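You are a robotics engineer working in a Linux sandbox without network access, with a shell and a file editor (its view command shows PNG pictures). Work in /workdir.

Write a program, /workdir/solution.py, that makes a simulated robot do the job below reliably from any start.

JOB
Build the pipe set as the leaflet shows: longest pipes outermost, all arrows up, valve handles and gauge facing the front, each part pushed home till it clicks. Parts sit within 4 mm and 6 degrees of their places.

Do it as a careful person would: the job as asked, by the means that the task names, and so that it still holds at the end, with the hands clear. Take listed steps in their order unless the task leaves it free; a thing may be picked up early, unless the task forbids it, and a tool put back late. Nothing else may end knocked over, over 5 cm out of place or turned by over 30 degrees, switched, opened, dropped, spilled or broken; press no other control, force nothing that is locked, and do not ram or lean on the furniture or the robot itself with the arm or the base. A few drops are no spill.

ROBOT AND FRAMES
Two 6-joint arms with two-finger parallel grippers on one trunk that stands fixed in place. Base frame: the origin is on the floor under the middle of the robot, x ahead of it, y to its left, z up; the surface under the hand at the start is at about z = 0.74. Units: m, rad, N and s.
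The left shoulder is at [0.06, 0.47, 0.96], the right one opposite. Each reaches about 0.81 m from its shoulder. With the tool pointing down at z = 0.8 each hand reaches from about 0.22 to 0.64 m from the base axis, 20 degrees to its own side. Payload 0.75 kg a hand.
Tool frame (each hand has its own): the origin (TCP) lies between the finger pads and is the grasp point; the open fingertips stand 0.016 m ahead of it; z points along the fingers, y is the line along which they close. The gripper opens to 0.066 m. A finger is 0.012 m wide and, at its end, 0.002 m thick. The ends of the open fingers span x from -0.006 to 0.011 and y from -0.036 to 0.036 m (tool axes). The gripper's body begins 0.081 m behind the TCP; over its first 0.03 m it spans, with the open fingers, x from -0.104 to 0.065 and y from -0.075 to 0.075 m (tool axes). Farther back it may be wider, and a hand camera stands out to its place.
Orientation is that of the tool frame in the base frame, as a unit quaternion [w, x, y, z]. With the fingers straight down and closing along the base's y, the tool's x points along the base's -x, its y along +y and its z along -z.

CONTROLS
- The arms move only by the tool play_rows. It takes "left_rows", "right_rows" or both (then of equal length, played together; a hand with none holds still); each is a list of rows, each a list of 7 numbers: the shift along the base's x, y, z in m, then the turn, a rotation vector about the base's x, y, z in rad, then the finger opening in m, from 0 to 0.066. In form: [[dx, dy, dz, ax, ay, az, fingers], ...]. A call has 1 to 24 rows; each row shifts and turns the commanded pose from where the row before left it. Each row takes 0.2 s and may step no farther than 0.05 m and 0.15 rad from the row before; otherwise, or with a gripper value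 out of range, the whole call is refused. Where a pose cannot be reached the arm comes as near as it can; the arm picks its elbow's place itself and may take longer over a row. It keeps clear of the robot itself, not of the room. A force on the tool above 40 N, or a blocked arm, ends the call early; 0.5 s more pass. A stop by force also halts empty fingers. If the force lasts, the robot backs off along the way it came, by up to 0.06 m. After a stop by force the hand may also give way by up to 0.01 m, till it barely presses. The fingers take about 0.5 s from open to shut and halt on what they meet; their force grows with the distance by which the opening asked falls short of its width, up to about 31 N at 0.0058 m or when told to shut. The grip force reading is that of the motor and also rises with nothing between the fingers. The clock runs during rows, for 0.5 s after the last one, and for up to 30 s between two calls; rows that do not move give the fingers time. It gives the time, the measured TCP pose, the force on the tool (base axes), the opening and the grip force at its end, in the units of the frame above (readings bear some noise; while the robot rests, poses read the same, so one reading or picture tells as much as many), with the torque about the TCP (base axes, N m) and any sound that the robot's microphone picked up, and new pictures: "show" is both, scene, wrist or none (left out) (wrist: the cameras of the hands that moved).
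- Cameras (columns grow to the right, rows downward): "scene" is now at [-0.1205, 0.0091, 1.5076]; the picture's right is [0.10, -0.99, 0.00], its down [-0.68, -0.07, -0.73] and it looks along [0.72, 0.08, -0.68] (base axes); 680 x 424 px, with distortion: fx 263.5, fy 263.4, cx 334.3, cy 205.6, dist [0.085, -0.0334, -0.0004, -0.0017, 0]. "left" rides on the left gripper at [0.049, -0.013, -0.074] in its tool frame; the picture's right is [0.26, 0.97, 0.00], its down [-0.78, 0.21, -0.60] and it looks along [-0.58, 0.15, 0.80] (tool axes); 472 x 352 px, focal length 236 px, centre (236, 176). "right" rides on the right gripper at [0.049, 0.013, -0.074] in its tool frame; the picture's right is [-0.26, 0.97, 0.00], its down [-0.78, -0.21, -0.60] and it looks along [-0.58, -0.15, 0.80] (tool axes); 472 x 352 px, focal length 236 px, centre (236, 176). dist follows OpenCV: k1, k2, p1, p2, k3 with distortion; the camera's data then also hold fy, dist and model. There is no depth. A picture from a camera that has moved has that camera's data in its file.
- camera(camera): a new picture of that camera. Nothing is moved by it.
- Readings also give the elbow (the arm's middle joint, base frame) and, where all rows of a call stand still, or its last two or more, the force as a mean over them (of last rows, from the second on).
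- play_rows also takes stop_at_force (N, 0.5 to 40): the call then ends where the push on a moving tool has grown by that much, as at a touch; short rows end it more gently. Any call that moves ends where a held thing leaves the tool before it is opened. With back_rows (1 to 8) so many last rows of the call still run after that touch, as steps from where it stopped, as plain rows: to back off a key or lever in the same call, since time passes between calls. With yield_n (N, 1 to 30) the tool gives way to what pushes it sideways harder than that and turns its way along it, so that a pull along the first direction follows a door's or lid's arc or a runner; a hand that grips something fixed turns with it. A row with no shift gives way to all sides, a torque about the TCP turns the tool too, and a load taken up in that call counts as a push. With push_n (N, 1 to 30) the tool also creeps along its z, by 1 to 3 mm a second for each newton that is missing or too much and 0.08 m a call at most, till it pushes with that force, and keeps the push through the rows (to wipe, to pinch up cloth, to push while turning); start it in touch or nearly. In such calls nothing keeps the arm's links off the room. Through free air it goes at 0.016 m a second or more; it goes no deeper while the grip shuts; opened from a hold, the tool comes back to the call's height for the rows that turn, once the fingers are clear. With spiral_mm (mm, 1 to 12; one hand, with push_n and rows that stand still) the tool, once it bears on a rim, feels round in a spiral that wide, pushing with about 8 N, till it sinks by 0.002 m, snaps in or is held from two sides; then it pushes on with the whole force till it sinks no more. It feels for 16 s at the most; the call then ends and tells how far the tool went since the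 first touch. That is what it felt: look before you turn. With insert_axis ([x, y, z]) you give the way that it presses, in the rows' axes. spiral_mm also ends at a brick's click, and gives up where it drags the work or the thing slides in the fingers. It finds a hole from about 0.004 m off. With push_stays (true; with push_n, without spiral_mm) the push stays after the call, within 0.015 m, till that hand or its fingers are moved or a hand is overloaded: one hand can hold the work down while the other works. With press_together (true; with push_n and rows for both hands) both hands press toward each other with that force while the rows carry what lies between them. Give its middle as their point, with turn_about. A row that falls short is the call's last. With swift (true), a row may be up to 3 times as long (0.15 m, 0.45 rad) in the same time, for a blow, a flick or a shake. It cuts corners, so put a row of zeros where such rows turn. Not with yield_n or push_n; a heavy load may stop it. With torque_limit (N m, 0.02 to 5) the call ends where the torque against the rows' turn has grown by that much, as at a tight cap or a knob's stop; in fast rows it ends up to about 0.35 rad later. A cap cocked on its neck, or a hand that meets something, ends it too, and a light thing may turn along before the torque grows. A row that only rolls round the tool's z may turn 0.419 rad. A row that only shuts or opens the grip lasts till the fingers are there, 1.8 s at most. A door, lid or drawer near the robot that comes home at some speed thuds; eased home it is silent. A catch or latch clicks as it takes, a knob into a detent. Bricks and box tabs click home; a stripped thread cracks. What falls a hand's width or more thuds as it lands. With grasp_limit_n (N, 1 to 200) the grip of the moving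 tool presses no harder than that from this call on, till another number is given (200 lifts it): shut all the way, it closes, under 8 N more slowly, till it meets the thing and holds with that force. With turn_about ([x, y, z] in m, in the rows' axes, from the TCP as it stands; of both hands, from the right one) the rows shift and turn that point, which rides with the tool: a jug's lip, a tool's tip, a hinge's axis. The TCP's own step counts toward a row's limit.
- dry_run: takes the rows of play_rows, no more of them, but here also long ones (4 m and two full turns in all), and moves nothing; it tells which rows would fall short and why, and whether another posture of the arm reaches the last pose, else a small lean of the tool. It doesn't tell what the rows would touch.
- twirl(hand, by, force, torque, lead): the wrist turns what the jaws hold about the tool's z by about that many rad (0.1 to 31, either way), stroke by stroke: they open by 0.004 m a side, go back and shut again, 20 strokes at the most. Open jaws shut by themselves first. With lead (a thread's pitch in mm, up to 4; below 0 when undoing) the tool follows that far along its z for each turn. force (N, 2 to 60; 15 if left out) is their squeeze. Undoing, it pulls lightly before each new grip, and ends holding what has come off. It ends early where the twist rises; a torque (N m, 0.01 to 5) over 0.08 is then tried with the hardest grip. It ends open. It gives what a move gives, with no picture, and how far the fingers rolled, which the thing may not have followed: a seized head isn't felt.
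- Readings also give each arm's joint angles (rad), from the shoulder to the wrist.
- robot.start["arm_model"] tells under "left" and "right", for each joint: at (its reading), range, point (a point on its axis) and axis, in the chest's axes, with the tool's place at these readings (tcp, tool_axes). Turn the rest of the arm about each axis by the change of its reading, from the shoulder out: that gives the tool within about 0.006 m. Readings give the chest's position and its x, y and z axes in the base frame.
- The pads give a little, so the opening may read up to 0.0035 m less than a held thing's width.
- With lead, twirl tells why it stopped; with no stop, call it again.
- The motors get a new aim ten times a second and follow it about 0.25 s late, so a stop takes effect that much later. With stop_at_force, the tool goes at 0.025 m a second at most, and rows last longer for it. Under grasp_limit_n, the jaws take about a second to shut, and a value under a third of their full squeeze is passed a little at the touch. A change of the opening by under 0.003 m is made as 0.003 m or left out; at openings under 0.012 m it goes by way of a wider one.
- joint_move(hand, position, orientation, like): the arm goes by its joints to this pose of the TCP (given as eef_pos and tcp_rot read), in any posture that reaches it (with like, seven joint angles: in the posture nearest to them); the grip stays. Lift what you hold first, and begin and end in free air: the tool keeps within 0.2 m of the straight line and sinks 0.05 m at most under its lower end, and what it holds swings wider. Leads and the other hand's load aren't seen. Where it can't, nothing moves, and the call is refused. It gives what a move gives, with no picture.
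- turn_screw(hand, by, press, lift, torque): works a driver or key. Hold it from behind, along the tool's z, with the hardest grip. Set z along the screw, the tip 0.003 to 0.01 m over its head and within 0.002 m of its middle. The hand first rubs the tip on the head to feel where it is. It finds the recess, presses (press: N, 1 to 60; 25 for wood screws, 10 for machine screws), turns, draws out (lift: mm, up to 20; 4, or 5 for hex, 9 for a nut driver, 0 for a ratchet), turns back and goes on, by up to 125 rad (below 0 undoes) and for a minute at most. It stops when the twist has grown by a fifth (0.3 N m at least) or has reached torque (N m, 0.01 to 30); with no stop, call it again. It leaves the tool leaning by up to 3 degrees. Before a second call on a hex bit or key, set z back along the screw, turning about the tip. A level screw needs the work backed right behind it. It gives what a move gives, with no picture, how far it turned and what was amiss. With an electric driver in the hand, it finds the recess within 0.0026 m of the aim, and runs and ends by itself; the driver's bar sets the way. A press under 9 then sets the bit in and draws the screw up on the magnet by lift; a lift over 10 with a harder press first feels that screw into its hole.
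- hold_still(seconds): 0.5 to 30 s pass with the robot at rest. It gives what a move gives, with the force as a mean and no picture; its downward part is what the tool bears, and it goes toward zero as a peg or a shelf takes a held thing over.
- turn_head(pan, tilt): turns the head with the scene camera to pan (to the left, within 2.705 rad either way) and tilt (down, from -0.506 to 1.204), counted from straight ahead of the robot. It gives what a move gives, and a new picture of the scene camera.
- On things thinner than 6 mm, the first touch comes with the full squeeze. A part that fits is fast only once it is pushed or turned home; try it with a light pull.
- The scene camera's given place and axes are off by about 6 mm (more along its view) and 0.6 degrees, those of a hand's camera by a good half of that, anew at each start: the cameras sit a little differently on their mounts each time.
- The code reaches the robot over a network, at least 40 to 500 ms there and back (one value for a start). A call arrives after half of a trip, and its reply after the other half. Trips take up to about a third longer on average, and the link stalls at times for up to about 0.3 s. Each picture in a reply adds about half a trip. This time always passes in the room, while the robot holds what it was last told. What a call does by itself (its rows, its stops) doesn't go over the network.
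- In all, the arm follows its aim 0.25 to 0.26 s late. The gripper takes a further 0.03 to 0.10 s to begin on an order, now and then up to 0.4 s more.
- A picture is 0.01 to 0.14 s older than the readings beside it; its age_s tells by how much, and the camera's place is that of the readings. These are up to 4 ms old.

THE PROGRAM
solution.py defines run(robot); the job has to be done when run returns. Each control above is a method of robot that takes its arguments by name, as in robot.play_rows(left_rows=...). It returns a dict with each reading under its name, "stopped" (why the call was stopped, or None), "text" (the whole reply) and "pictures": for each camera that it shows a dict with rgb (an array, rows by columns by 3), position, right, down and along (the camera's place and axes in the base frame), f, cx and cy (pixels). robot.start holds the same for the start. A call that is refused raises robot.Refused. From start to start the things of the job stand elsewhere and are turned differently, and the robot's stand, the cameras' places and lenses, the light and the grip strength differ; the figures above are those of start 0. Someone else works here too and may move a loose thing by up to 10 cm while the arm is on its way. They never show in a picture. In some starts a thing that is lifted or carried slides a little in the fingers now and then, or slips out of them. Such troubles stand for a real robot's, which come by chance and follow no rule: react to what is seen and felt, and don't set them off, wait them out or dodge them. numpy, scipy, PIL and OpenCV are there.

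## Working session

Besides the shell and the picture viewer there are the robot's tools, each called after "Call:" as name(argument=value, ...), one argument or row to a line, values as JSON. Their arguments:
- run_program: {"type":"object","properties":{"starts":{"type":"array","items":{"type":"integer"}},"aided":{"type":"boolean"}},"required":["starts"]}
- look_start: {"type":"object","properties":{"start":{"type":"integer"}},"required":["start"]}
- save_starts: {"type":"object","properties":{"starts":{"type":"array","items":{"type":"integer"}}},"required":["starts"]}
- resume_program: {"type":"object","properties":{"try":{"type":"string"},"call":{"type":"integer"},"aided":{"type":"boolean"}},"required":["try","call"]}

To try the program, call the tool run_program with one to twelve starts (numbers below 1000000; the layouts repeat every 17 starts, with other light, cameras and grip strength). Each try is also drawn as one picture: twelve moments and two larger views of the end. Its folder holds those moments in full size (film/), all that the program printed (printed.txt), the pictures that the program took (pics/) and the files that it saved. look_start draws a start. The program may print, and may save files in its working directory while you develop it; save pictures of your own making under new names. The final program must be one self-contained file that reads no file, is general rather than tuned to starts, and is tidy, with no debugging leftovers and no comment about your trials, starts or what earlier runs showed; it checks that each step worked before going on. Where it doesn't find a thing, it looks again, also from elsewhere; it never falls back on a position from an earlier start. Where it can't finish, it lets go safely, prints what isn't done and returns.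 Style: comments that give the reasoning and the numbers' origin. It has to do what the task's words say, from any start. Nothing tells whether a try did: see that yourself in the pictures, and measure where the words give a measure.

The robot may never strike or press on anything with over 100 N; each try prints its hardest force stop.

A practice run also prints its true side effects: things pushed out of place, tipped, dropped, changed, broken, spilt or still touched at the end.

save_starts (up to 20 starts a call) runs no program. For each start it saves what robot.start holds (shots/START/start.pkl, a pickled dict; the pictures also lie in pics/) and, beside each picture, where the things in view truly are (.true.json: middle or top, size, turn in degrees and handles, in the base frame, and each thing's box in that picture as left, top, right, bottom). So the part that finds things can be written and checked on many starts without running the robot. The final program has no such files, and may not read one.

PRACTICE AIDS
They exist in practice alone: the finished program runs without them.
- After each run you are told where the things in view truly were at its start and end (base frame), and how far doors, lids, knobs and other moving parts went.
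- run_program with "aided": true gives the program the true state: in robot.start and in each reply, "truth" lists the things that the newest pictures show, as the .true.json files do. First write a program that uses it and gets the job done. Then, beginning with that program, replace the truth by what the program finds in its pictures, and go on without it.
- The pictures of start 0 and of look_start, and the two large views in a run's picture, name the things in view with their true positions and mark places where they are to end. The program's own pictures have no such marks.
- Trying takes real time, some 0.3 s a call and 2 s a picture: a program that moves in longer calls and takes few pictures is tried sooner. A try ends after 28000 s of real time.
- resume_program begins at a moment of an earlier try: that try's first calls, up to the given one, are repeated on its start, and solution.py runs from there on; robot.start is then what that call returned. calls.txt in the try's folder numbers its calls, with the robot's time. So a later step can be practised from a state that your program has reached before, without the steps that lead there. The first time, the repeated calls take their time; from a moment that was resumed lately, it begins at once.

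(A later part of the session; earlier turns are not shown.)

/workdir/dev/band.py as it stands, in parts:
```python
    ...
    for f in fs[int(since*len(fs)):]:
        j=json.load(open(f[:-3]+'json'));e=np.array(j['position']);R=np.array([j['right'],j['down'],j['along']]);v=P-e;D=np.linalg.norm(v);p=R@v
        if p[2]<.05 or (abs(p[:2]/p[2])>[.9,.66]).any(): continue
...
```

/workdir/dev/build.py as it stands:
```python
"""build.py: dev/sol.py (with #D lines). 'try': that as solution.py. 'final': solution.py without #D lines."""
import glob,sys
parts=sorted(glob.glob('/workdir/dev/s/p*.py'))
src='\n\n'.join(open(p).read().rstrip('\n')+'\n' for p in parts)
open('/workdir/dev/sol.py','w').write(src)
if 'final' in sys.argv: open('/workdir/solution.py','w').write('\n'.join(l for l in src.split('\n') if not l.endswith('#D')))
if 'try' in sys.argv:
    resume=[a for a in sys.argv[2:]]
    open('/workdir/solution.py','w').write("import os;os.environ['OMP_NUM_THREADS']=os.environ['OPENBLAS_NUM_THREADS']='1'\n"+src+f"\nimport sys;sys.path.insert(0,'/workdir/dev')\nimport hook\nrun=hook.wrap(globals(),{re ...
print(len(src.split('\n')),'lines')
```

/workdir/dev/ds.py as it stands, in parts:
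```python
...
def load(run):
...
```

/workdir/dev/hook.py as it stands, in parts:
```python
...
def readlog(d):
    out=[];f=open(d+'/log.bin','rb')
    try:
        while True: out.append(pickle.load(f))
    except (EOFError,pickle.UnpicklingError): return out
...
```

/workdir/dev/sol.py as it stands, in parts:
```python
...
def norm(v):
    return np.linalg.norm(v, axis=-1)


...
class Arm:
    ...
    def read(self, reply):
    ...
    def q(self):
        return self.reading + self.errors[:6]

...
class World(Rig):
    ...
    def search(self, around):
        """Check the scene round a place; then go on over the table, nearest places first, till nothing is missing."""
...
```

```bash
cd /workdir/runs/032_start224; sed -n '560,700p' calls.txt | awk '{printf "%s:%s:%s ", $1,$2,substr($4,1,3)}'; echo; ls pics/*.png | awk -F/ '{print $2}' | sed 's/.png//' | tail -150 | tr '\n' ' '; sed -n '/def seat/,/def recover/p' /workdir/solution.py
```

```text
560:1593.7:pla 561:1595.9:pla 562:1597.1:pla 563:1601.8:pla 564:1603.4:pla 565:1607.8:pla 566:1611.8:pla 567:1613.0:pla 568:1617.2:pla 569:1620.8:pla 570:1622.0:pla 571:1628.3:pla 572:1632.0:pla 573:1633.2:pla 574:1635.3:pla 575:1637.5:pla 576:1639.1:pla 577:1641.3:pla 578:1642.5:pla 579:1648.1:pla 580:1652.1:pla 581:1657.5:pla 582:1658.7:pla 583:1662.2:pla 584:1663.3:pla 585:1666.0:pla 586:1668.0:pla 587:1669.8:pla 588:1671.4:pla 589:1673.0:pla 590:1674.5:pla 591:1676.1:pla 592:1678.3:pla 593:1679.5:pla 594:1685.7:pla 595:1690.4:pla 596:1694.7:pla 597:1696.3:pla 598:1697.5:pla 599:1703.8:pla 600:1705.0:pla 601:1712.5:pla 602:1713.7:pla 603:1715.9:pla 604:1718.3:pla 605:1719.9:pla 606:1722.0:pla 607:1723.2:pla 608:1729.3:pla 609:1733.5:pla 610:1738.9:pla 611:1740.0:pla 612:1743.6:pla 613:1744.8:pla 614:1747.7:pla 615:1748.9:pla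 616:1752.0:pla 617:1753.2:pla 618:1756.1:pla 619:1757.3:pla 620:1760.2:pla 621:1766.0:pla 622:1768.0:pla 623:1773.8:pla 624:1775.8:pla 625:1777.6:pla 626:1781.9:pla 627:1785.7:pla 628:1791.2:pla 629:1792.3:pla 630:1796.4:pla 631:1799.7:pla 632:1800.9:pla 633:1807.0:pla 634:1812.6:pla 635:1813.8:pla 636:1819.3:pla 637:1825.0:pla 638:1828.7:pla 639:1829.9:pla 640:1833.6:pla 641:1834.8:pla 642:1837.8:pla 643:1838.9:pla 644:1841.7:pla 645:1842.8:pla 646:1845.7:pla 647:1846.9:pla 648:1849.8:pla 649:1855.6:pla 650:1857.6:pla 651:1863.4:pla 652:1865.4:pla 653:1867.5:pla 654:1873.5:pla 655:1877.6:pla 656:1878.7:pla 657:1882.7:pla 658:1886.2:pla 659:1887.4:pla 660:1893.4:pla 661:1894.6:pla 662:1900.5:pla 663:1905.8:pla 664:1907.0:pla 665:1909.4:pla 666:1912.0:pla 667:1913.4:pla 668:1914.9:pla 669:1917.1:pla 670:1919.5:pla 671:1921.1:pla 672:1922.3:pla 673:1928.1:pla 674:1932.9:pla 675:1937.7:pla 676:1938.8:pla 677:1947.6:pla 678:1952.1:pla 679:1956.5:pla 680:1957.7:pla 681:1959.8:pla 682:1962.2:pla 683:1963.7:pla 684:1965.9:pla 685:1967.1:pla 686:1972.4:pla 687:1976.1:pla 688:1979.7:pla 689:1980.8:pla 690:1984.4:pla 691:1985.6:pla 692:1988.8:pla 693:1990.0:pla 694:1993.0:pla 695:1994.2:pla 696:1997.1:pla 697:1998.3:pla 698:2001.3:pla 699:2007.1:pla 700:2008.8:pla 
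565_right 567_right 572_right 577_left 577_right 579_left 579_right 590_left 590_right 595_right 598_right 600_right 606_right 609_left 609_right 611_left 611_right 621_left 621_right 626_left 629_left 632_left 637_left 641_left 641_right 643_left 643_right 653_left 653_right 658_left 660_left 662_left 667_left 671_left 671_right 673_left 673_right 675_left 675_right 677_left 677_right 679_left 679_right 690_right 693_right 696_right 700_left 700_right 702_left 702_right 704_left 704_right 706_left 706_right 708_left 708_right 718_right 721_right 723_right 726_left 734_left 738_left 743_left 748_left 752_left 752_right 754_left 754_right 756_left 756_right 758_left 758_right 760_left 760_right 769_right 771_right 775_right 780_left 780_right 782_left 782_right 784_left 784_right 786_left 786_right 788_left 788_right 797_right 800_right 804_right 807_left 816_left 819_left 821_left 826_left 830_left 830_right 832_left 832_right 834_left 834_right 836_left 836_right 838_left 838_right 847_right 850_right 852_right 856_left 856_right 859_left 859_right 861_left 861_right 863_left 863_right 865_left 865_right 874_right 876_right 878_right 881_left 890_left 893_left 895_left 900_left 904_left 904_right 906_left 906_right 908_left 908_right 910_left 910_right 912_left 912_right 921_right 924_right 927_right 931_left 931_right 933_left 933_right 935_left 935_right 937_left 937_right 939_left 939_right 949_left     def seat(self, part, move):
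        arm, part.local = move.arm, inv(move.grip)
        self.go(arm, joints_for(arm.side, tool_at(part, part.travel + HOVER)))
        arms = self.watch(arm, part)
        arm.way_out = arm.T
        self.line_up(arms, part)
        self.clicked = False
        try:
            self.lower(arm, part)
            borne = self.push(arm, tool_at(part, 0), foot(part))
            if not borne or part.crown is None:
                raise Trouble("the %s did not click" % part.name)
        except Trouble:
            if not self.clicked:  # once it has clicked it is fast, and pulling at it would lift the board
                raise
        try:
            self.let_go(arm, part.base, part.base.pose() @ part.seat)
            self.measure(self.pictures(*arms), part, leave([1, 1, 3], [2, 2, 4]), 3)
            part.off = miss(part)
            # A part that has clicked cannot be turned, so one that has turned too far is taken up anew.
            if not self.clicked and part.front * abs(part.off[5]) < 2.5 * DEG:
                self.press(arm, part)
        finally:
            if not self.clicked:
                part.attach(self.table)
        if not self.clicked:
            raise Trouble("the %s did not click" % part.name)

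    def recover(self):
```

View /workdir/runs/032_start224/film.png

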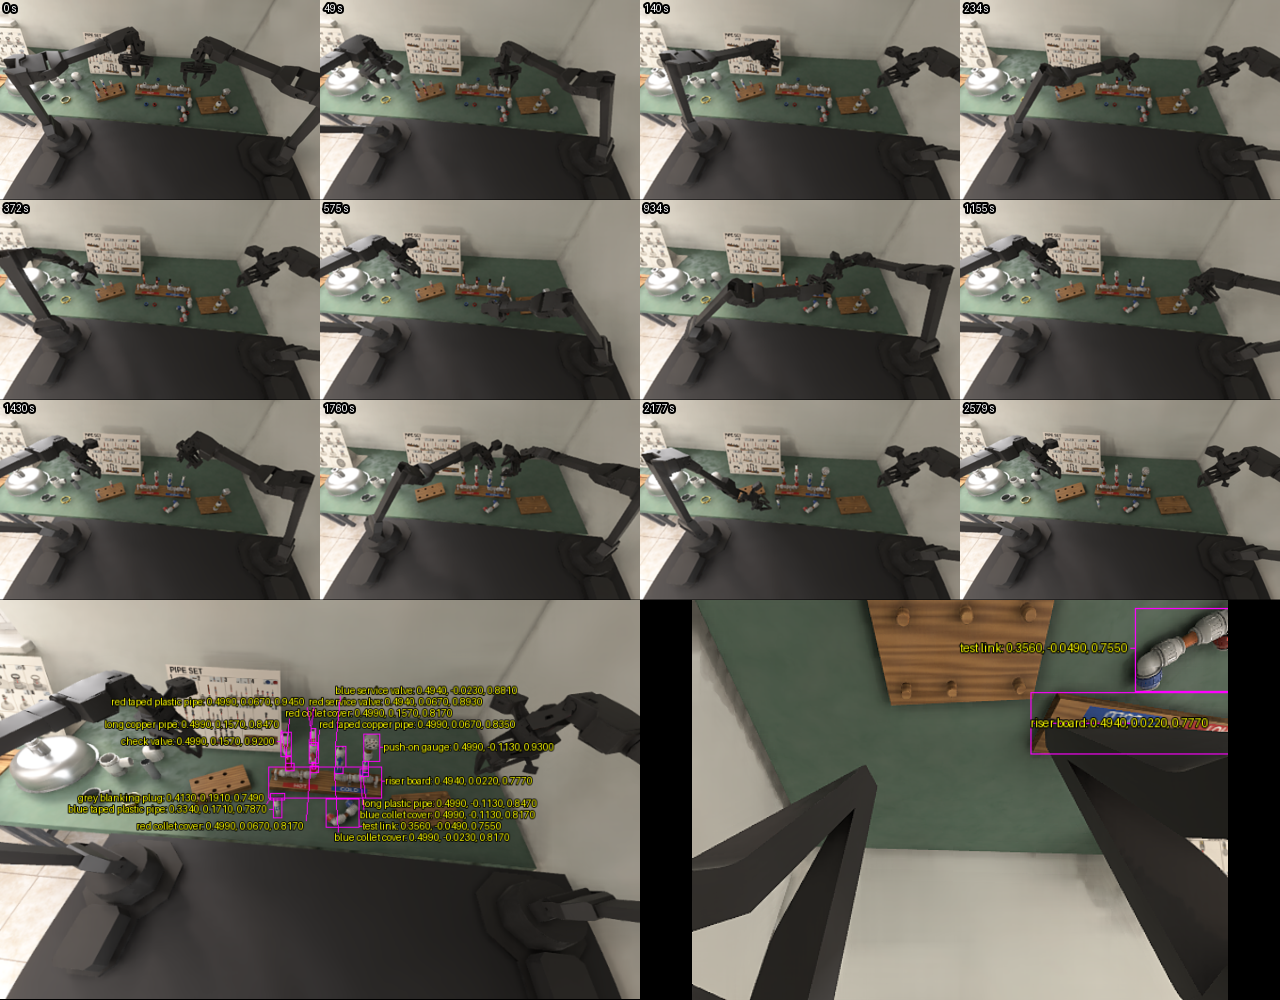

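```bash
cd /workdir/dev; cat > up.py <<'EOF'
"""up.py out run x,y,z half names...: upright crops round a point"""
import sys,json,cv2,numpy as np
P=np.array(eval(sys.argv[3]));h=float(sys.argv[4]);ims=[];N=370
for n in sys.argv[5:]:
    f='/workdir/runs/%s/pics/%s.png'%(sys.argv[2],n);j=json.load(open(f[:-3]+'json'));e=np.array(j['position']);R=np.array([j['right'],j['down'],j['along']]);v=P-e;v/=np.linalg.norm(v)
    s=np.cross(v,[0,0,1]);s/=np.linalg.norm(s);up=np.cross(s,v);C=np.array([P-h*s+h*up,P+h*s+h*up,P+h*s-h*up,P-h*s-h*up]);q=(C-e)@R.T;u=q[:,:2]/q[:,2:]*236+[236,176]
    im=cv2.warpPerspective(cv2.imread(f),cv2.getPerspectiveTransform(u.astype('f4'),np.array([[0,0],[N,0],[N,N],[0,N]],'f4')),(N,N),flags=cv2.INTER_CUBIC)
    cv2.putText(im,'%s az%d el%d'%(n,np.degrees(np.arctan2(-v[1],-v[0])),np.degrees(np.arcsin(-v[2]))),(3,16),0,.55,(0,255,255),2);ims.append(im)
ims+=[0*ims[0]]*(-len(ims)%4)
cv2.imwrite(sys.argv[1],np.vstack([np.hstack(ims[i:i+4]) for i in range(0,len(ims),4)]))
EOF
python3 up.py /workdir/v/a.png 032_start224 .499,-.023,.925 .05 671_left 671_right 679_left 679_right 708_left 708_right 760_left 760_right 788_left 788_right 838_left 838_right
```

```text
(no output)
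```

View /workdir/v/a.png

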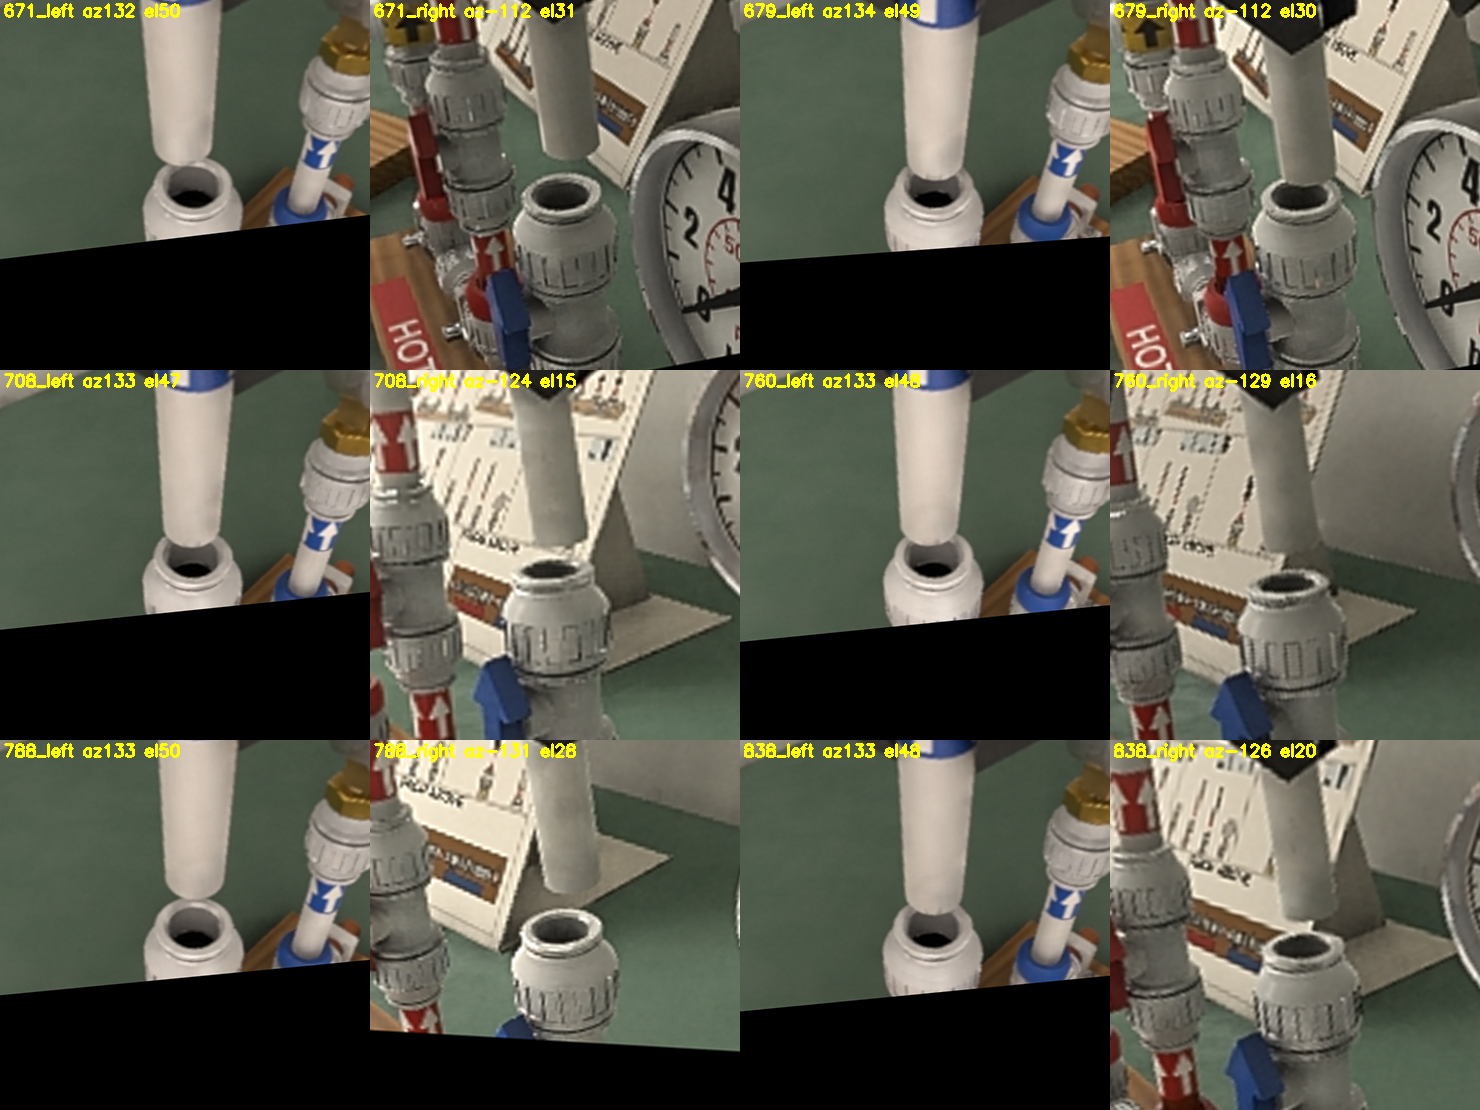

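```bash
cd /workdir/dev; python3 up.py /workdir/v/a.png 032_start224 .49,.0,.97 .11 679_right 708_right 760_right 788_right 679_left 838_right 865_right 912_right; for n in 671 673 675 677 679 700 702 704 706 708 780 782 784 786 788; do python3 -c "
import json;j=json.load(open('/workdir/runs/032_start224/pics/${n}_left.json'));print($n,j['position'],j['along'],j['right'])"; done; cat s/p3_arms.py
```

```text
671 [0.4458, 0.0357, 1.0212] [0.64, -0.6889, -0.3403] [0.6947, 0.7081, -0.1269]
673 [0.4455, 0.0344, 1.0155] [0.6375, -0.6805, -0.3613] [0.6927, 0.7115, -0.1177]
675 [0.4443, 0.033, 1.0125] [0.6372, -0.6816, -0.3596] [0.6925, 0.7112, -0.1211]
677 [0.4437, 0.0329, 1.0159] [0.639, -0.6849, -0.3501] [0.6955, 0.7089, -0.1172]
679 [0.4443, 0.0321, 1.0162] [0.6355, -0.6863, -0.3538] [0.6982, 0.7064, -0.1162]
700 [0.4448, 0.0326, 1.0289] [0.6269, -0.6886, -0.3643] [0.6987, 0.7038, -0.1283]
702 [0.4448, 0.0331, 1.0158] [0.6364, -0.6945, -0.3359] [0.6972, 0.7041, -0.1351]
704 [0.4423, 0.0363, 1.0154] [0.6417, -0.7062, -0.2989] [0.7037, 0.6973, -0.1366]
706 [0.4434, 0.036, 1.0155] [0.644, -0.7049, -0.2976] [0.7019, 0.699, -0.1368]
708 [0.4434, 0.0355, 1.0134] [0.6444, -0.7026, -0.302] [0.6998, 0.7009, -0.1374]
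780 [0.4446, 0.037, 1.0269] [0.6308, -0.6945, -0.3462] [0.6989, 0.7023, -0.1354]
782 [0.4427, 0.0366, 1.0177] [0.6328, -0.6937, -0.3439] [0.6987, 0.7031, -0.1325]
784 [0.4435, 0.0351, 1.0208] [0.6316, -0.7017, -0.3296] [0.7037, 0.6974, -0.1359]
786 [0.4438, 0.0361, 1.022] [0.6345, -0.6985, -0.3308] [0.7015, 0.7001, -0.1329]
788 [0.4432, 0.0355, 1.0214] [0.6366, -0.6972, -0.3297] [0.6998, 0.7019, -0.1331]
# ----------------------------------------------------------------------------------------------
# The arms. Paths are planned in true joint angles and sent as rows that make up for the joints'
# offsets, sag and friction.
# ----------------------------------------------------------------------------------------------

WIDE, EMPTY = 0.066, 0.005  # finger openings; no part is thinner than 13 mm
# Fitted to where the joints come to rest after moves in free air. A joint stops short of its aim
# by its sag and by its band of friction; the second rows are per N m of the arm's own weight on it.
# The bands are taken on the low side, so that corrections close in rather than swing.
SAG = np.array([(0, -3, -3.5, -1, -0.5, 0), (0, -2.4, -1.2, -12.5, -11.6, -8.9)]) * 1e-3
BAND = np.array([(4.2, 1.5, 6, 1.5, 1, 3), (0, 1.35, 0, 2, 0, 0)]) * 1e-3
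STIFFNESS = np.array([90, 205, 215, 40, 95, 20])  # N m / rad
# The most that is planned for one row: two thirds of the limits, which leaves room for the above.
ROW_SHIFT, ROW_TURN = 0.034, 0.11


class Trouble(Exception):
    """A step did not go as planned; the caller looks again and tries anew."""


def from_quaternion(q):
    return Rotation.from_quat(np.roll(q, -1)).as_matrix()


def twist_between(A, B):
    """Shift and turn, in base axes, that take pose A to pose B."""
    return np.concatenate([B[..., :3, 3] - A[..., :3, 3],
                           rotvec(B[..., :3, :3] @ np.swapaxes(A[..., :3, :3], -1, -2))], -1)


def lag(side, q, going=0):
    """How far each joint's aim must lie from q, for joints that are going up (1), down (-1) or neither."""
    origins, axes, T = chain(side, q)
    # Rough masses of the upper arm, the forearm and the hand, and how many joints bear each.
    lumps = ((0.8, origins[1:3].mean(0), 2), (0.7, origins[2:4].mean(0), 3), (0.9, apply(T, (-0.015, 0, -0.12)), 6))
    weight = sum((np.cross(at - origins, -9.8 * mass * Z) * axes).sum(1) * (np.arange(6) < n) for mass, at, n in lumps)
    return SAG[0] + SAG[1] * weight + going * (BAND[0] + BAND[1] * abs(weight))


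class Arm:
    def __init__(self, side, reply):
        self.side = side
        self.signs = np.array([-1, 1, 1, -1, 1, -1]) if side == "left" else np.ones(6)  # it reads mirrored
        self.errors = np.zeros(12)  # of the six joint readings, then of the camera's mount
        self.opening, self.held, self.palette = WIDE, None, Palette()
        self.release = WIDE  # the opening that lets go of what it holds
        self.hold = WIDE     # the width that the fingers read when they took hold of it
        self.fumbles = 0     # the troubles since it last took hold of something
        self.way_out = None  # while it is in a tight spot: the pose to which it backs off
        self.read(reply)
        picture = reply["pictures"][side]
        axes = rot(rotvec(np.column_stack([picture[k] for k in ("right", "down", "along")])))
        self.mount = inv(tool_pose(side, self.reading)) @ pose(picture["position"], axes)
        self.assume(self.reading + lag(side, self.q))

    def read(self, reply):
        q = np.delete(reply[self.side + "_joint angles"], 2) * self.signs
        T = pose(reply[self.side + "_eef_pos"], from_quaternion(reply[self.side + "_tcp_rot"]))
        # The angles are rounded to 1 mrad but the position to 0.1 mm, so that sharpens them.
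        weight = 1 / np.repeat([1e-4, 1e-3, 5e-4], [3, 3, 6])
        A = np.vstack([jacobian(self.side, q), np.eye(6)]) * weight[:, None]
        b = np.r_[twist_between(tool_pose(self.side, q), T), np.zeros(6)] * weight
        self.reading = q + np.linalg.lstsq(A, b, rcond=None)[0]
        self.force = np.array(reply.get(self.side + "_mean force", reply[self.side + "_ft_force"]))
        self.torque = np.array(reply[self.side + "_torque"])
        self.width = reply[self.side + "_gripper_width"]
        self.squeeze = reply[self.side + "_gripper_force"]  #D

    @property
    def q(self):
        return self.reading + self.errors[:6]

    @property
    def T(self):
        return tool_pose(self.side, self.q)

    @property
    def has_lost(self):
        """Whether its part has slipped out. Where that was a cover, the fingers may have shut on the pipe in it."""
        return self.held is not None and self.width < max(EMPTY, self.hold - 11 * MM)

    def camera(self):
        """The camera's pose in the tool frame."""
        return moved(self.mount, self.errors[6:], self.mount[:3, 3])

    def assume(self, aim):
        """Take this as the motors' aim, from which the next rows count."""
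        self.aim, (self.bias, self.going, self.unsent) = aim, np.zeros((3, 6))
        self.adrift = False  # whether the aim has been lost track of

    def break_off(self, unplayed, stopped):
        """Work out roughly where the aim is: at the last row that was played or, after a stop, where the torques tell."""
        T = tool_pose(self.side, self.aim)
        for row in np.array(unplayed)[::-1]:
            T = moved(T, -row[:6], T[:3, 3])
        self.aim, self.adrift = joints_for(self.side, T), True
        if stopped:
            self.aim = self.reading + lag(self.side, self.q) - self.give(self.force, self.torque)

    def give(self, force, torque=(0, 0, 0), point=None):
        """How far the joints' aim must lie ahead for the tool to press that hard."""
        return jacobian(self.side, self.q, point).T @ np.r_[force, torque] / STIFFNESS

    def rows_to(self, aim):
        n = 1
        while True:
            T = tool_pose(self.side, np.linspace(self.aim, aim, n + 1))
            steps = twist_between(T[:-1], T[1:])
            if norm(steps[:, :3]).max() < 0.049 and norm(steps[:, 3:]).max() < 0.148:
                # The robot rounds rows to four places. What that cuts off is carried on, or it would add up to millimetres.
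                sums = self.unsent + np.cumsum(steps, 0)
                self.aim, self.unsent = aim, sums[-1] - sums[-1].round(4)
                return [[*map(float, step), self.opening] for step in np.diff(sums.round(4), axis=0, prepend=0)]
            n += 1

    def rows_along(self, path, loads=0):
        """Rows through the path's joint angles, each joint aimed ahead in the way that it is going."""
        rows, turned_at = [], self.q
        for q, load in zip(path, np.broadcast_to(loads, np.shape(path))):
            moves = abs(q - turned_at) > 0.7e-3
            self.going = np.where(moves, np.sign(q - turned_at), self.going)
            turned_at = np.where(moves, q, turned_at)
            rows += self.rows_to(q - self.errors[:6] + lag(self.side, q, self.going) + self.bias + load)
        return rows

    def learn(self, wanted):
        """Allow from now on for half of what a move in free air missed by."""
        self.bias = np.clip(self.bias + np.clip(0.5 * (wanted - self.q), -0.004, 0.004), -0.02, 0.02)

    def rest(self, n):
        return [[0, 0, 0, 0, 0, 0, self.opening]] * n

    def line(self, *poses):
        """Joint angles along straight lines from here through the poses."""
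        T = [self.T]
        for B in poses:
            A, step = T[-1], twist_between(T[-1], B)
            share = np.linspace(0, 1, int(norm(step[:3]) / 0.005) + 3)[1:, None]
            T += list(moved(A, share * step, A[:3, 3]))
        Q = joints_for(self.side, np.array(T))
        if leeway(Q[1:]).min() < min(leeway(self.q), 0) - 0.12 or abs(np.diff(Q, axis=0)).max() > 0.6:
            raise Trouble("the %s arm cannot reach along that line" % self.side)
        return Q


def paced(side, Q, row_shift=ROW_SHIFT):
    """One point of a finely divided joint path for each row, easing in and out."""
    T = tool_pose(side, Q)
    steps = twist_between(T[:-1], T[1:])
    rows = np.max([norm(steps[:, :3]) / row_shift, norm(steps[:, 3:]) / ROW_TURN,
                   abs(np.diff(Q, axis=0)).max(1) / 0.16], 0) + 1e-6
    done = np.r_[0, np.cumsum(rows)]
    n = int(np.ceil(done[-1])) + 2
    speed = np.minimum(np.minimum(np.arange(n), np.arange(n)[::-1]) + 1, 3)
    at = np.cumsum(speed) / speed.sum() * done[-1]
    return np.column_stack([np.interp(at, done, column) for column in Q.T])


class Rig:
    """The robot, with the state of both arms."""

    def __init__(self, robot):
        self.robot = robot
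        self.arms = [Arm(side, robot.start) for side in SHOULDER]
        self.clicked = False

    def other(self, arm):
        return self.arms[arm is self.arms[0]]

    def note(self, reply):
        for arm in self.arms:
            arm.read(reply)
        self.clicked |= any(sound in str(reply.get("heard")) for sound in ("snap", "click"))
        LOG('      heard', reply["heard"]) if reply.get("heard") else 0  #D
        return reply

    def play(self, rows, **options):
        """Play rows ({arm: rows}) in as few calls as may be."""
        n = max(map(len, rows.values()))
        rows = {arm: its + arm.rest(n - len(its)) for arm, its in rows.items()}
        for part in np.array_split(np.arange(n), -(-n // 24)):
            begin, end, stopped = part[0], part[-1] + 1, None
            try:
                sent = {arm.side + "_rows": its[begin:end] for arm, its in rows.items()}
                reply = self.note(self.robot.play_rows(**sent, **options))
                stopped, short = reply["stopped"], re.search(r"row (\d+).*short by", reply["text"])
                problem, end = ("a row fell short", begin + int(short[1])) if short else (stopped, end)
            except self.robot.Refused as refusal:
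                problem, end = str(refusal), begin
            if any(arm.has_lost for arm in self.arms):
                problem = "the part has slipped out"
            if problem:
                for arm, its in rows.items():
                    arm.break_off(its[end:], stopped)
                raise Trouble(problem)
        return reply

    def follow(self, paths):
        """Move through free air along paced paths ({arm: path})."""
        self.play({arm: arm.rows_along(path) + arm.rest(1) for arm, path in paths.items()})
        for arm, path in paths.items():
            arm.learn(path[-1])

    def straight(self, arm, *poses, speed=0.02):
        self.follow({arm: paced(arm.side, arm.line(*poses), speed)})

    def settle(self, arm, goal):
        """Small moves, till the tool is about as near to its goal as friction allows, or rests on something."""
        for _ in range(3):
            if arm.force[2] > 10:  # in free air, friction makes it read up to 7 N
                return self.relax(arm)
            if norm(goal[:3, 3] - arm.T[:3, 3]) < 1.2 * MM:
                return
            self.follow({arm: np.tile(arm.line(goal)[-1], (3, 1))})

    def relax(self, arm):
        """Aim the motors at where the joints are, so that the tool stops pressing."""
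        arm.going = np.zeros(6)
        self.play({arm: arm.rows_along([arm.q]) + arm.rest(1)})

    def set_opening(self, arm, opening):
        arm.opening = float(np.clip(opening, 0, WIDE))
        self.play({arm: arm.rest(2)})

    def jump(self, arm, q):
        """A joint move. Unlike rows it names a pose outright, so the aim is known exactly after it."""
        aim = q - arm.errors[:6] + lag(arm.side, q)
        T = tool_pose(arm.side, aim)
        try:
            self.note(self.robot.joint_move(
                hand=arm.side, position=T[:3, 3].tolist(), like=np.insert(aim * arm.signs, 2, 0).tolist(),
                orientation=np.roll(Rotation.from_matrix(T[:3, :3]).as_quat(), 1).tolist()))
            arm.assume(aim)
        except self.robot.Refused:
            self.follow({arm: paced(arm.side, np.linspace(arm.q, q, 20))})

    def pictures(self, *arms):
        """Views of these arms' cameras, all from the same moment."""
        reply = self.play({arm: arm.rest(1) for arm in arms}, show="wrist")
        return [View(reply["pictures"][arm.side], arm, self.other(arm)) for arm in arms]
```

View /workdir/v/a.png

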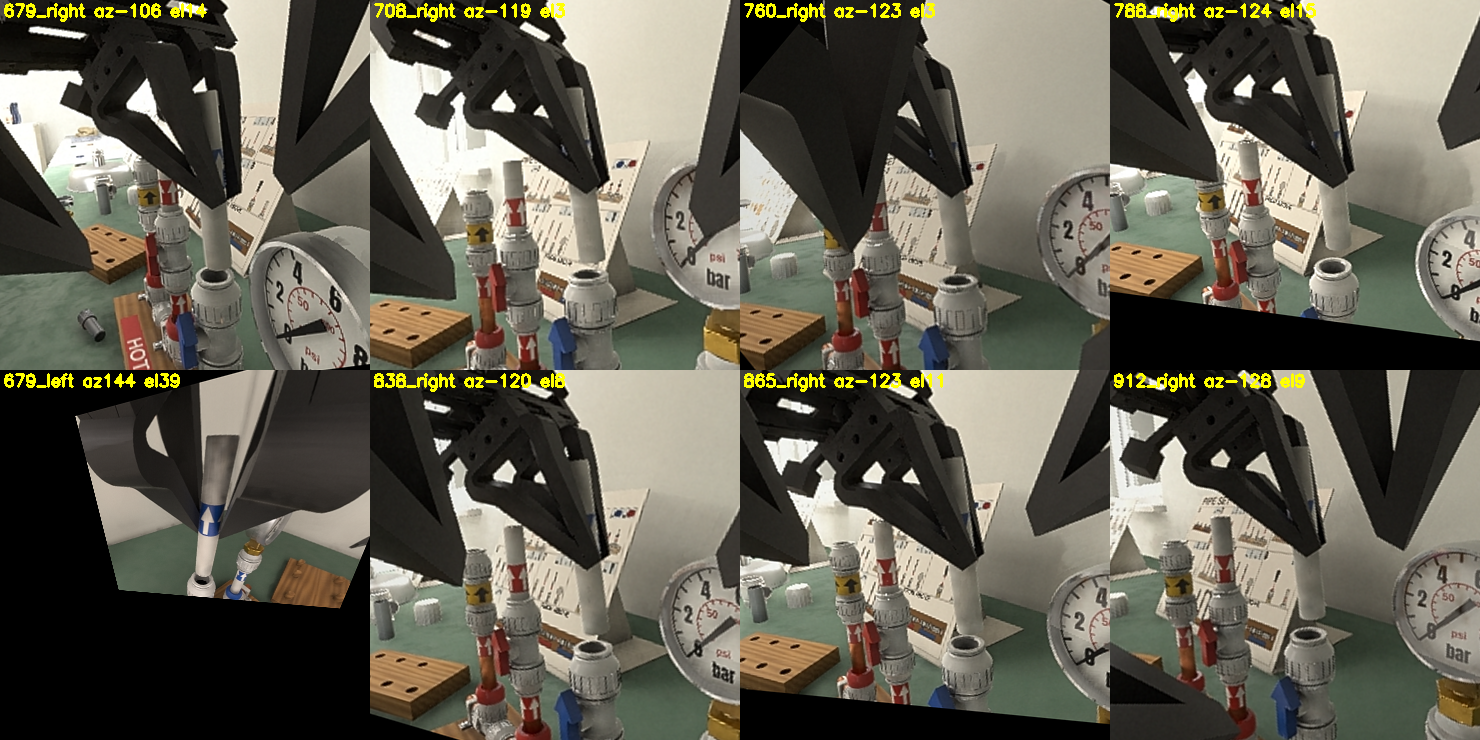

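```bash
cd /workdir/dev; python3 - <<'EOF'
import glob,json,numpy as np
fs=sorted(glob.glob('/workdir/runs/032_start230/pics/*_[lr]*.json'),key=lambda f:int(f.split('/')[-1].split('_')[0]))
P=np.array([.577,-.052,.95]);o=[]
for f in fs[int(.6*len(fs)):]:
    j=json.load(open(f));v=P-j['position'];D=np.linalg.norm(v)
    if D<.25 and v@j['along']/D>.7: o.append(f.split('/')[-1][:-5])
print(*o)
EOF
cat s/p9_grips.py | sed -n 1,75p
```

```text
443_right 445_right 448_right 450_right 452_right 461_right 540_right 540_left 542_left 542_right 553_right 553_left 614_right 614_left 616_left 616_right 618_left 618_right 620_right 620_left 622_left 622_right 630_left 630_right 698_left 700_left
# ----------------------------------------------------------------------------------------------
# Planning how to hold a part. Where no grip serves both to pick it up and to put it in, it is
# passed to the other hand or set down on the table on the way.
# ----------------------------------------------------------------------------------------------

PAD_X = 3 * MM      # the middle of the pads lies this far from the TCP, towards the camera
STAND_OFF = 0.045   # the fingers come and go in a straight line over this distance
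LIFT = 0.035        # clears the pipe stand's holes, which are 21 mm deep
HOVER = 0.015       # the first gap between a part and what it goes in
LEAST_ROOM = 2.5 * MM
SET_DOWN_COST, PASSING_COST = 4, 3.5  # a poor grip costs about 1, a tight fit for the hand about as much
TURNS = np.arange(24) * 15 * DEG


@dataclass
class Grips:
    """Tool poses in a part's frame. Those in one row are the same but for the part's symmetry."""
    T: np.ndarray
    width: np.ndarray
    opening: np.ndarray
    cost: np.ndarray


@dataclass(eq=False)
class Part(Thing):
    sites: list = ()            # to grip: (middle, lines along which the fingers may close, width, cost), in mm
    base: Thing = None          # what it goes in or on
    seat: np.ndarray = None     # its pose there, in that thing's frame
    travel: float = DEPTH * MM  # from the first touch to home
    crown: np.ndarray = None    # where on its top the fingertips can press it home
    wings: list = ()            # the sides to which its handle or dial stands out
    off: np.ndarray = None      # how far from home it was seen after it had clicked and been let go

    def roll_sight(self, d):
        """How well its turn about its own z shows, from 0 to 1, to a camera in the direction d (its own axes)."""
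        sights = [(1 - (d @ np.cross(Z, wing)) ** 2) * (d @ wing > -0.5) for wing in self.wings]
        return np.max(sights, 0) if sights else 1

    def variants(self, T):
        """Tool poses in the part's frame that come to the same as T."""
        return T[..., None, :, :] if self.front else pose(R=spin(2, TURNS)) @ T[..., None, :, :]

    @cached_property
    def grips(self):
        return self.find_grips(TURNS, (4, 11))

    @cached_property
    def fine_grips(self):
        return self.find_grips(spread(2 * np.pi, 6 * DEG), (5, 10, 13))

    def find_grips(self, pitches, depths):
        """All grips in which only the pads touch it, each with the least opening that gets the fingers on and off.

        A depth tells how far ahead of the TCP the site lies; the nearer to the fingertips, the less sure the hold.
        """
        T, rows = [], []
        for (middle, lines, width, cost), depth in itertools.product(self.sites, depths):
            R = np.vstack([along(line) @ spin(0, np.pi / 2) @ spin(1, pitches) for line in lines])
            T.append(pose(np.array(middle) * MM, R) @ pose((-PAD_X, 0, -depth * MM)))
            rows += [(width * MM, cost + ((depth - 4) / 9) ** 2)] * len(R)
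        T, (width, cost), tree = np.vstack(T), np.transpose(rows), tree_of(self.shape.points)
        if not self.front:
            T = pose(R=spin(2, RNG.uniform(0, TURNS[1], len(T)))) @ T  # so that their variants fill each other's gaps
        # The fingers must be clear all the way as they shut, of a valve's handle for one.
        unsolved = np.all([room_among(tree, hand_balls(T, width + 2 * gap), 5 * MM) > min(gap, 3 * MM) - 0.7 * MM
                           for gap in np.array([0, 2, 4, 6.5, 9]) * MM], 0)
        opening = np.zeros(len(T))
        for wider in np.array([13, 21, 30]) * MM:
            tried, room = np.minimum(width + wider, WIDE), np.where(unsolved, 5 * MM, -1)
            for back in np.linspace(0, STAND_OFF, 4):
                room = room_among(tree, hand_balls(T @ pose(-back * Z), tried), room)
            opening[room > 4 * MM], unsolved = tried[room > 4 * MM], unsolved & (room <= 4 * MM)
        return Grips(*(x[opening > 0] for x in (self.variants(T), width, opening, cost)))
```

```bash
cd /workdir/dev; python3 up.py /workdir/v/a.png 032_start230 .577,-.052,.95 .075 540_right 540_left 542_right 542_left 553_right 553_left 614_right 614_left; grep -n "" /workdir/runs/032_start230/calls.txt | sed -n '485,515p' | awk '{printf "%s ", $0}' | sed 's/ s play_rows//g'; sed -i "s/^MODES=.*/MODES=['']/" hook.py; python3 build.py try
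```

```text
485:485 1150.1 486:486 1150.8 487:487 1154.8 488:488 1155.5 489:489 1157.4 490:490 1159.0 491:491 1160.3 492:492 1161.7 493:493 1162.9 494:494 1164.0 495:495 1165.6 496:496 1166.6 497:497 1168.2 498:498 1170.2 499:499 1170.9 500:500 1172.1 s joint_move 501:501 1175.8 502:502 1180.0 503:503 1184.0 504:504 1185.3 505:505 1186.0 506:506 1191.7 507:507 1196.5 508:508 1201.3 509:509 1202.0 510:510 1209.9 511:511 1215.0 512:512 1215.8 513:513 1217.3 514:514 1219.3 515:515 1220.5 2611 lines
```

View /workdir/v/a.png

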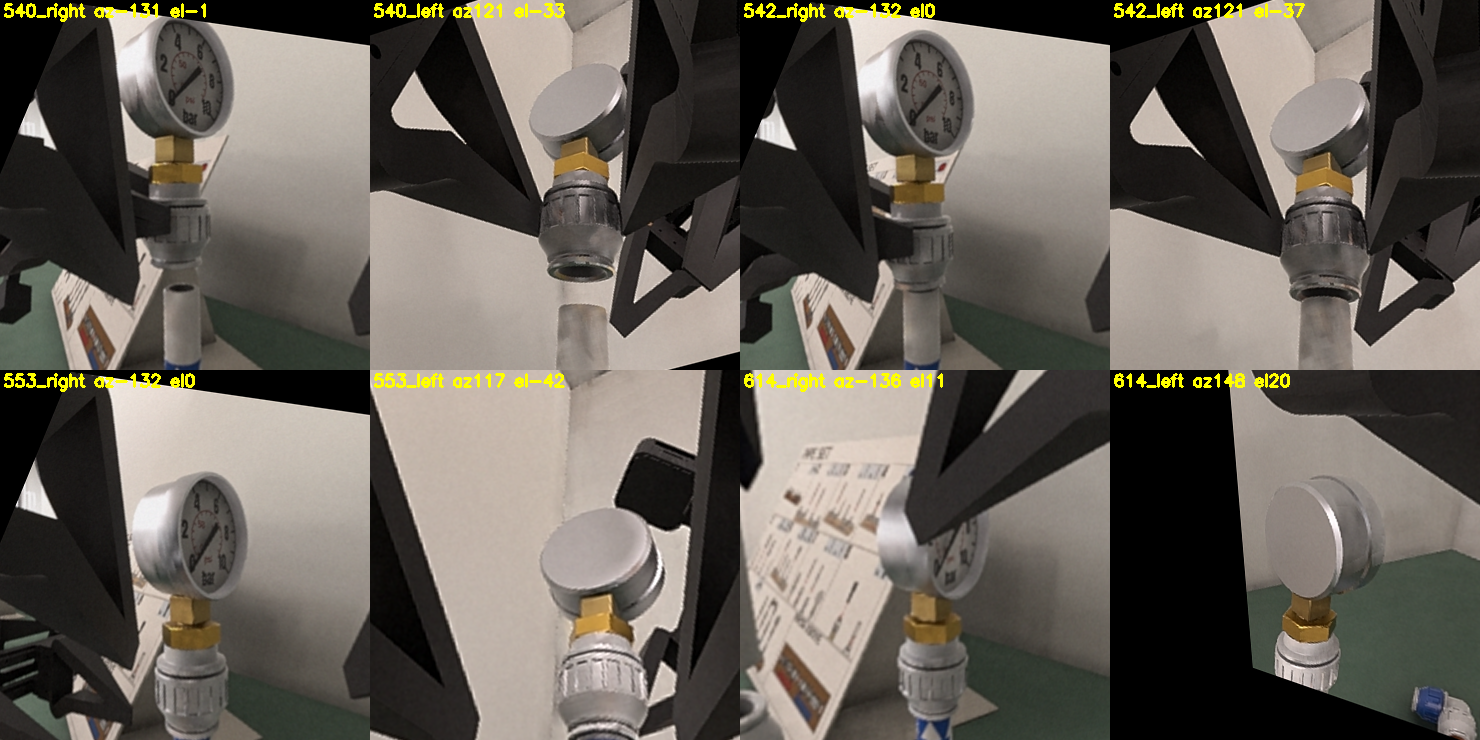

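```bash
cd /workdir/dev; cat > /tmp/st.py <<'EOF'
import hook,glob,re,numpy as np
from multiprocessing import Pool
def one(d):
    out=[]
    try: L=hook.readlog(d);lines=open(d+'/log.txt').read().split('\n')
    except Exception: return out
    tr={}
    for x in L:
        for t in x[3].get('truth') or []: tr.setdefault(t['name'],[]).append((x[0],t['yaw']))
    def at(n,c): 
        v=[y for k,y in tr.get(n,[]) if k<=c];return v[-1] if v else np.nan
    for name,tn in (('GAUGE','push-on gauge'),('RED SERVICE VALVE','red service valve'),('BLUE SERVICE VALVE','blue service valve')):
        idx=[i for i,l in enumerate(lines) if re.search(r's '+name+r' +seat',l)]
        if not idx: continue
        i=idx[-1];l=lines[i];m=re.search(r'seat (\w+) \S+ pitch (\S+) at \[(.*?)\]',l);seg=[]
        for l2 in lines[i+1:]:
            if re.search(r's [A-Z]{3}',l2): break
            seg.append(l2)
        c=lambda pat,k:[int(s.split()[0]) for s in seg if re.search(pat,s)][k]
        try: cs=[c(' miss ',-1),c(' down 0',0),c('heard',0),10**6]
        except IndexError: continue
        e=[(at(tn,k)-at('riser board',k)+180)%360-180 for k in cs]
        out.append((name[:5],round(float(m[3].split()[2])),int(m[2]),m[1][0],d[-12:],e,len([s for s in seg if ' push ' in s]),'press'*any(' press ' in s for s in seg)))
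    return out
with Pool(2) as p: R=sum(p.map(one,sorted(glob.glob('/workdir/runs/02[6789]_*')+glob.glob('/workdir/runs/030_*'))),[])
for r in sorted(R):
    if r[0]=='GAUGE' and r[1]<50 or abs(r[5][-1])>=3: print(*r)
for k in ('GAUGE','RED S','BLUE '):
  for lo,hi in((0,30),(30,50),(50,100)):
    e=np.array([r[5] for r in R if r[0]==k and lo<=r[1]<hi])
    if len(e): print(k,lo,len(e),np.nanmean(e,0).round(1),np.nanstd(e,0).round(1),np.nanmax(abs(e),0))
EOF
time PYTHONPATH=. python3 /tmp/st.py
```

```text
BLUE  60 30 l 027_start152 [-3.0, -3.0, -3.0, -3.0] 3 
BLUE  61 -61 l 026_start135 [-2.0, -2.0, -3.0, -3.0] 2 
BLUE  67 43 r 027_start123 [1.0, 2.0, 2.0, 3.0] 2 
GAUGE 20 60 l 028_start140 [-1.0, -1.0, -4.0, -4.0] 7 
GAUGE 20 60 l 030_start174 [1.0, 1.0, 0.0, 0.0] 3 press
GAUGE 20 62 l 026_start106 [1.0, 1.0, 0.0, 1.0] 5 press
GAUGE 21 60 l 029_start157 [0.0, 0.0, 0.0, 0.0] 1 
GAUGE 21 61 l 026_start118 [1.0, 0.0, 1.0, 1.0] 8 
GAUGE 21 61 l 026_start135 [-2.0, -1.0, -3.0, -2.0] 2 
GAUGE 21 61 l 027_start123 [-1.0, -1.0, -1.0, 0.0] 2 
GAUGE 21 75 l 029_start186 [1.0, 0.0, 0.0, 0.0] 3 
GAUGE 21 76 l 028_start169 [0.0, 1.0, 1.0, 1.0] 3 
GAUGE 40 -60 l 029_start162 [1.0, 1.0, 1.0, 1.0] 2 
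GAUGE 41 -61 l 028_start145 [0.0, 0.0, -1.0, -1.0] 3 
GAUGE 41 -60 l 026_start111 [1.0, -2.0, -2.0, -3.0] 1 
GAUGE 70 14 r 029_start164 [3.0, 3.0, 2.0, 3.0] 1 
GAUGE 70 15 r 027_start127 [2.0, 2.0, 3.0, 3.0] 2 
GAUGE 70 15 r 027_start131 [3.0, 3.0, 2.0, 3.0] 2 
GAUGE 70 30 r 027_start126 [3.0, 4.0, 4.0, 4.0] 1 
GAUGE 70 44 r 030_start181 [3.0, 3.0, 3.0, 3.0] 2 
GAUGE 83 44 r 026_start113 [3.0, 3.0, 3.0, 3.0] 1 
GAUGE 84 15 r 027_start120 [3.0, 2.0, 2.0, 3.0] 1 
GAUGE 84 15 r 028_start138 [3.0, 3.0, 3.0, 3.0] 3 
GAUGE 0 9 [ 0.   0.  -0.7 -0.3] [1.1 0.8 1.6 1.6] [2. 1. 4. 4.]
GAUGE 30 3 [ 0.7 -0.3 -0.7 -1. ] [0.5 1.2 1.2 1.6] [1. 2. 2. 3.]
GAUGE 50 46 [1.7 1.7 1.6 1.7] [0.8 0.8 0.8 0.9] [3. 4. 4. 4.]
RED S 0 23 [-0.3 -0.3  0.  -0.1] [0.7 0.7 1.  1. ] [2. 2. 2. 2.]
RED S 50 36 [0.3 0.4 0.4 0.4] [0.7 0.7 0.8 0.9] [2. 2. 2. 2.]
BLUE  0 5 [-0.6 -0.8 -0.2 -0.4] [0.5 0.4 1.2 0.8] [1. 1. 2. 1.]
BLUE  50 54 [-0.1 -0.1  0.1  0.1] [1.1 1.1 1.2 1.2] [3. 3. 3. 3.]
real	0m3.573s
user	0m2.989s
sys	0m3.006s
```

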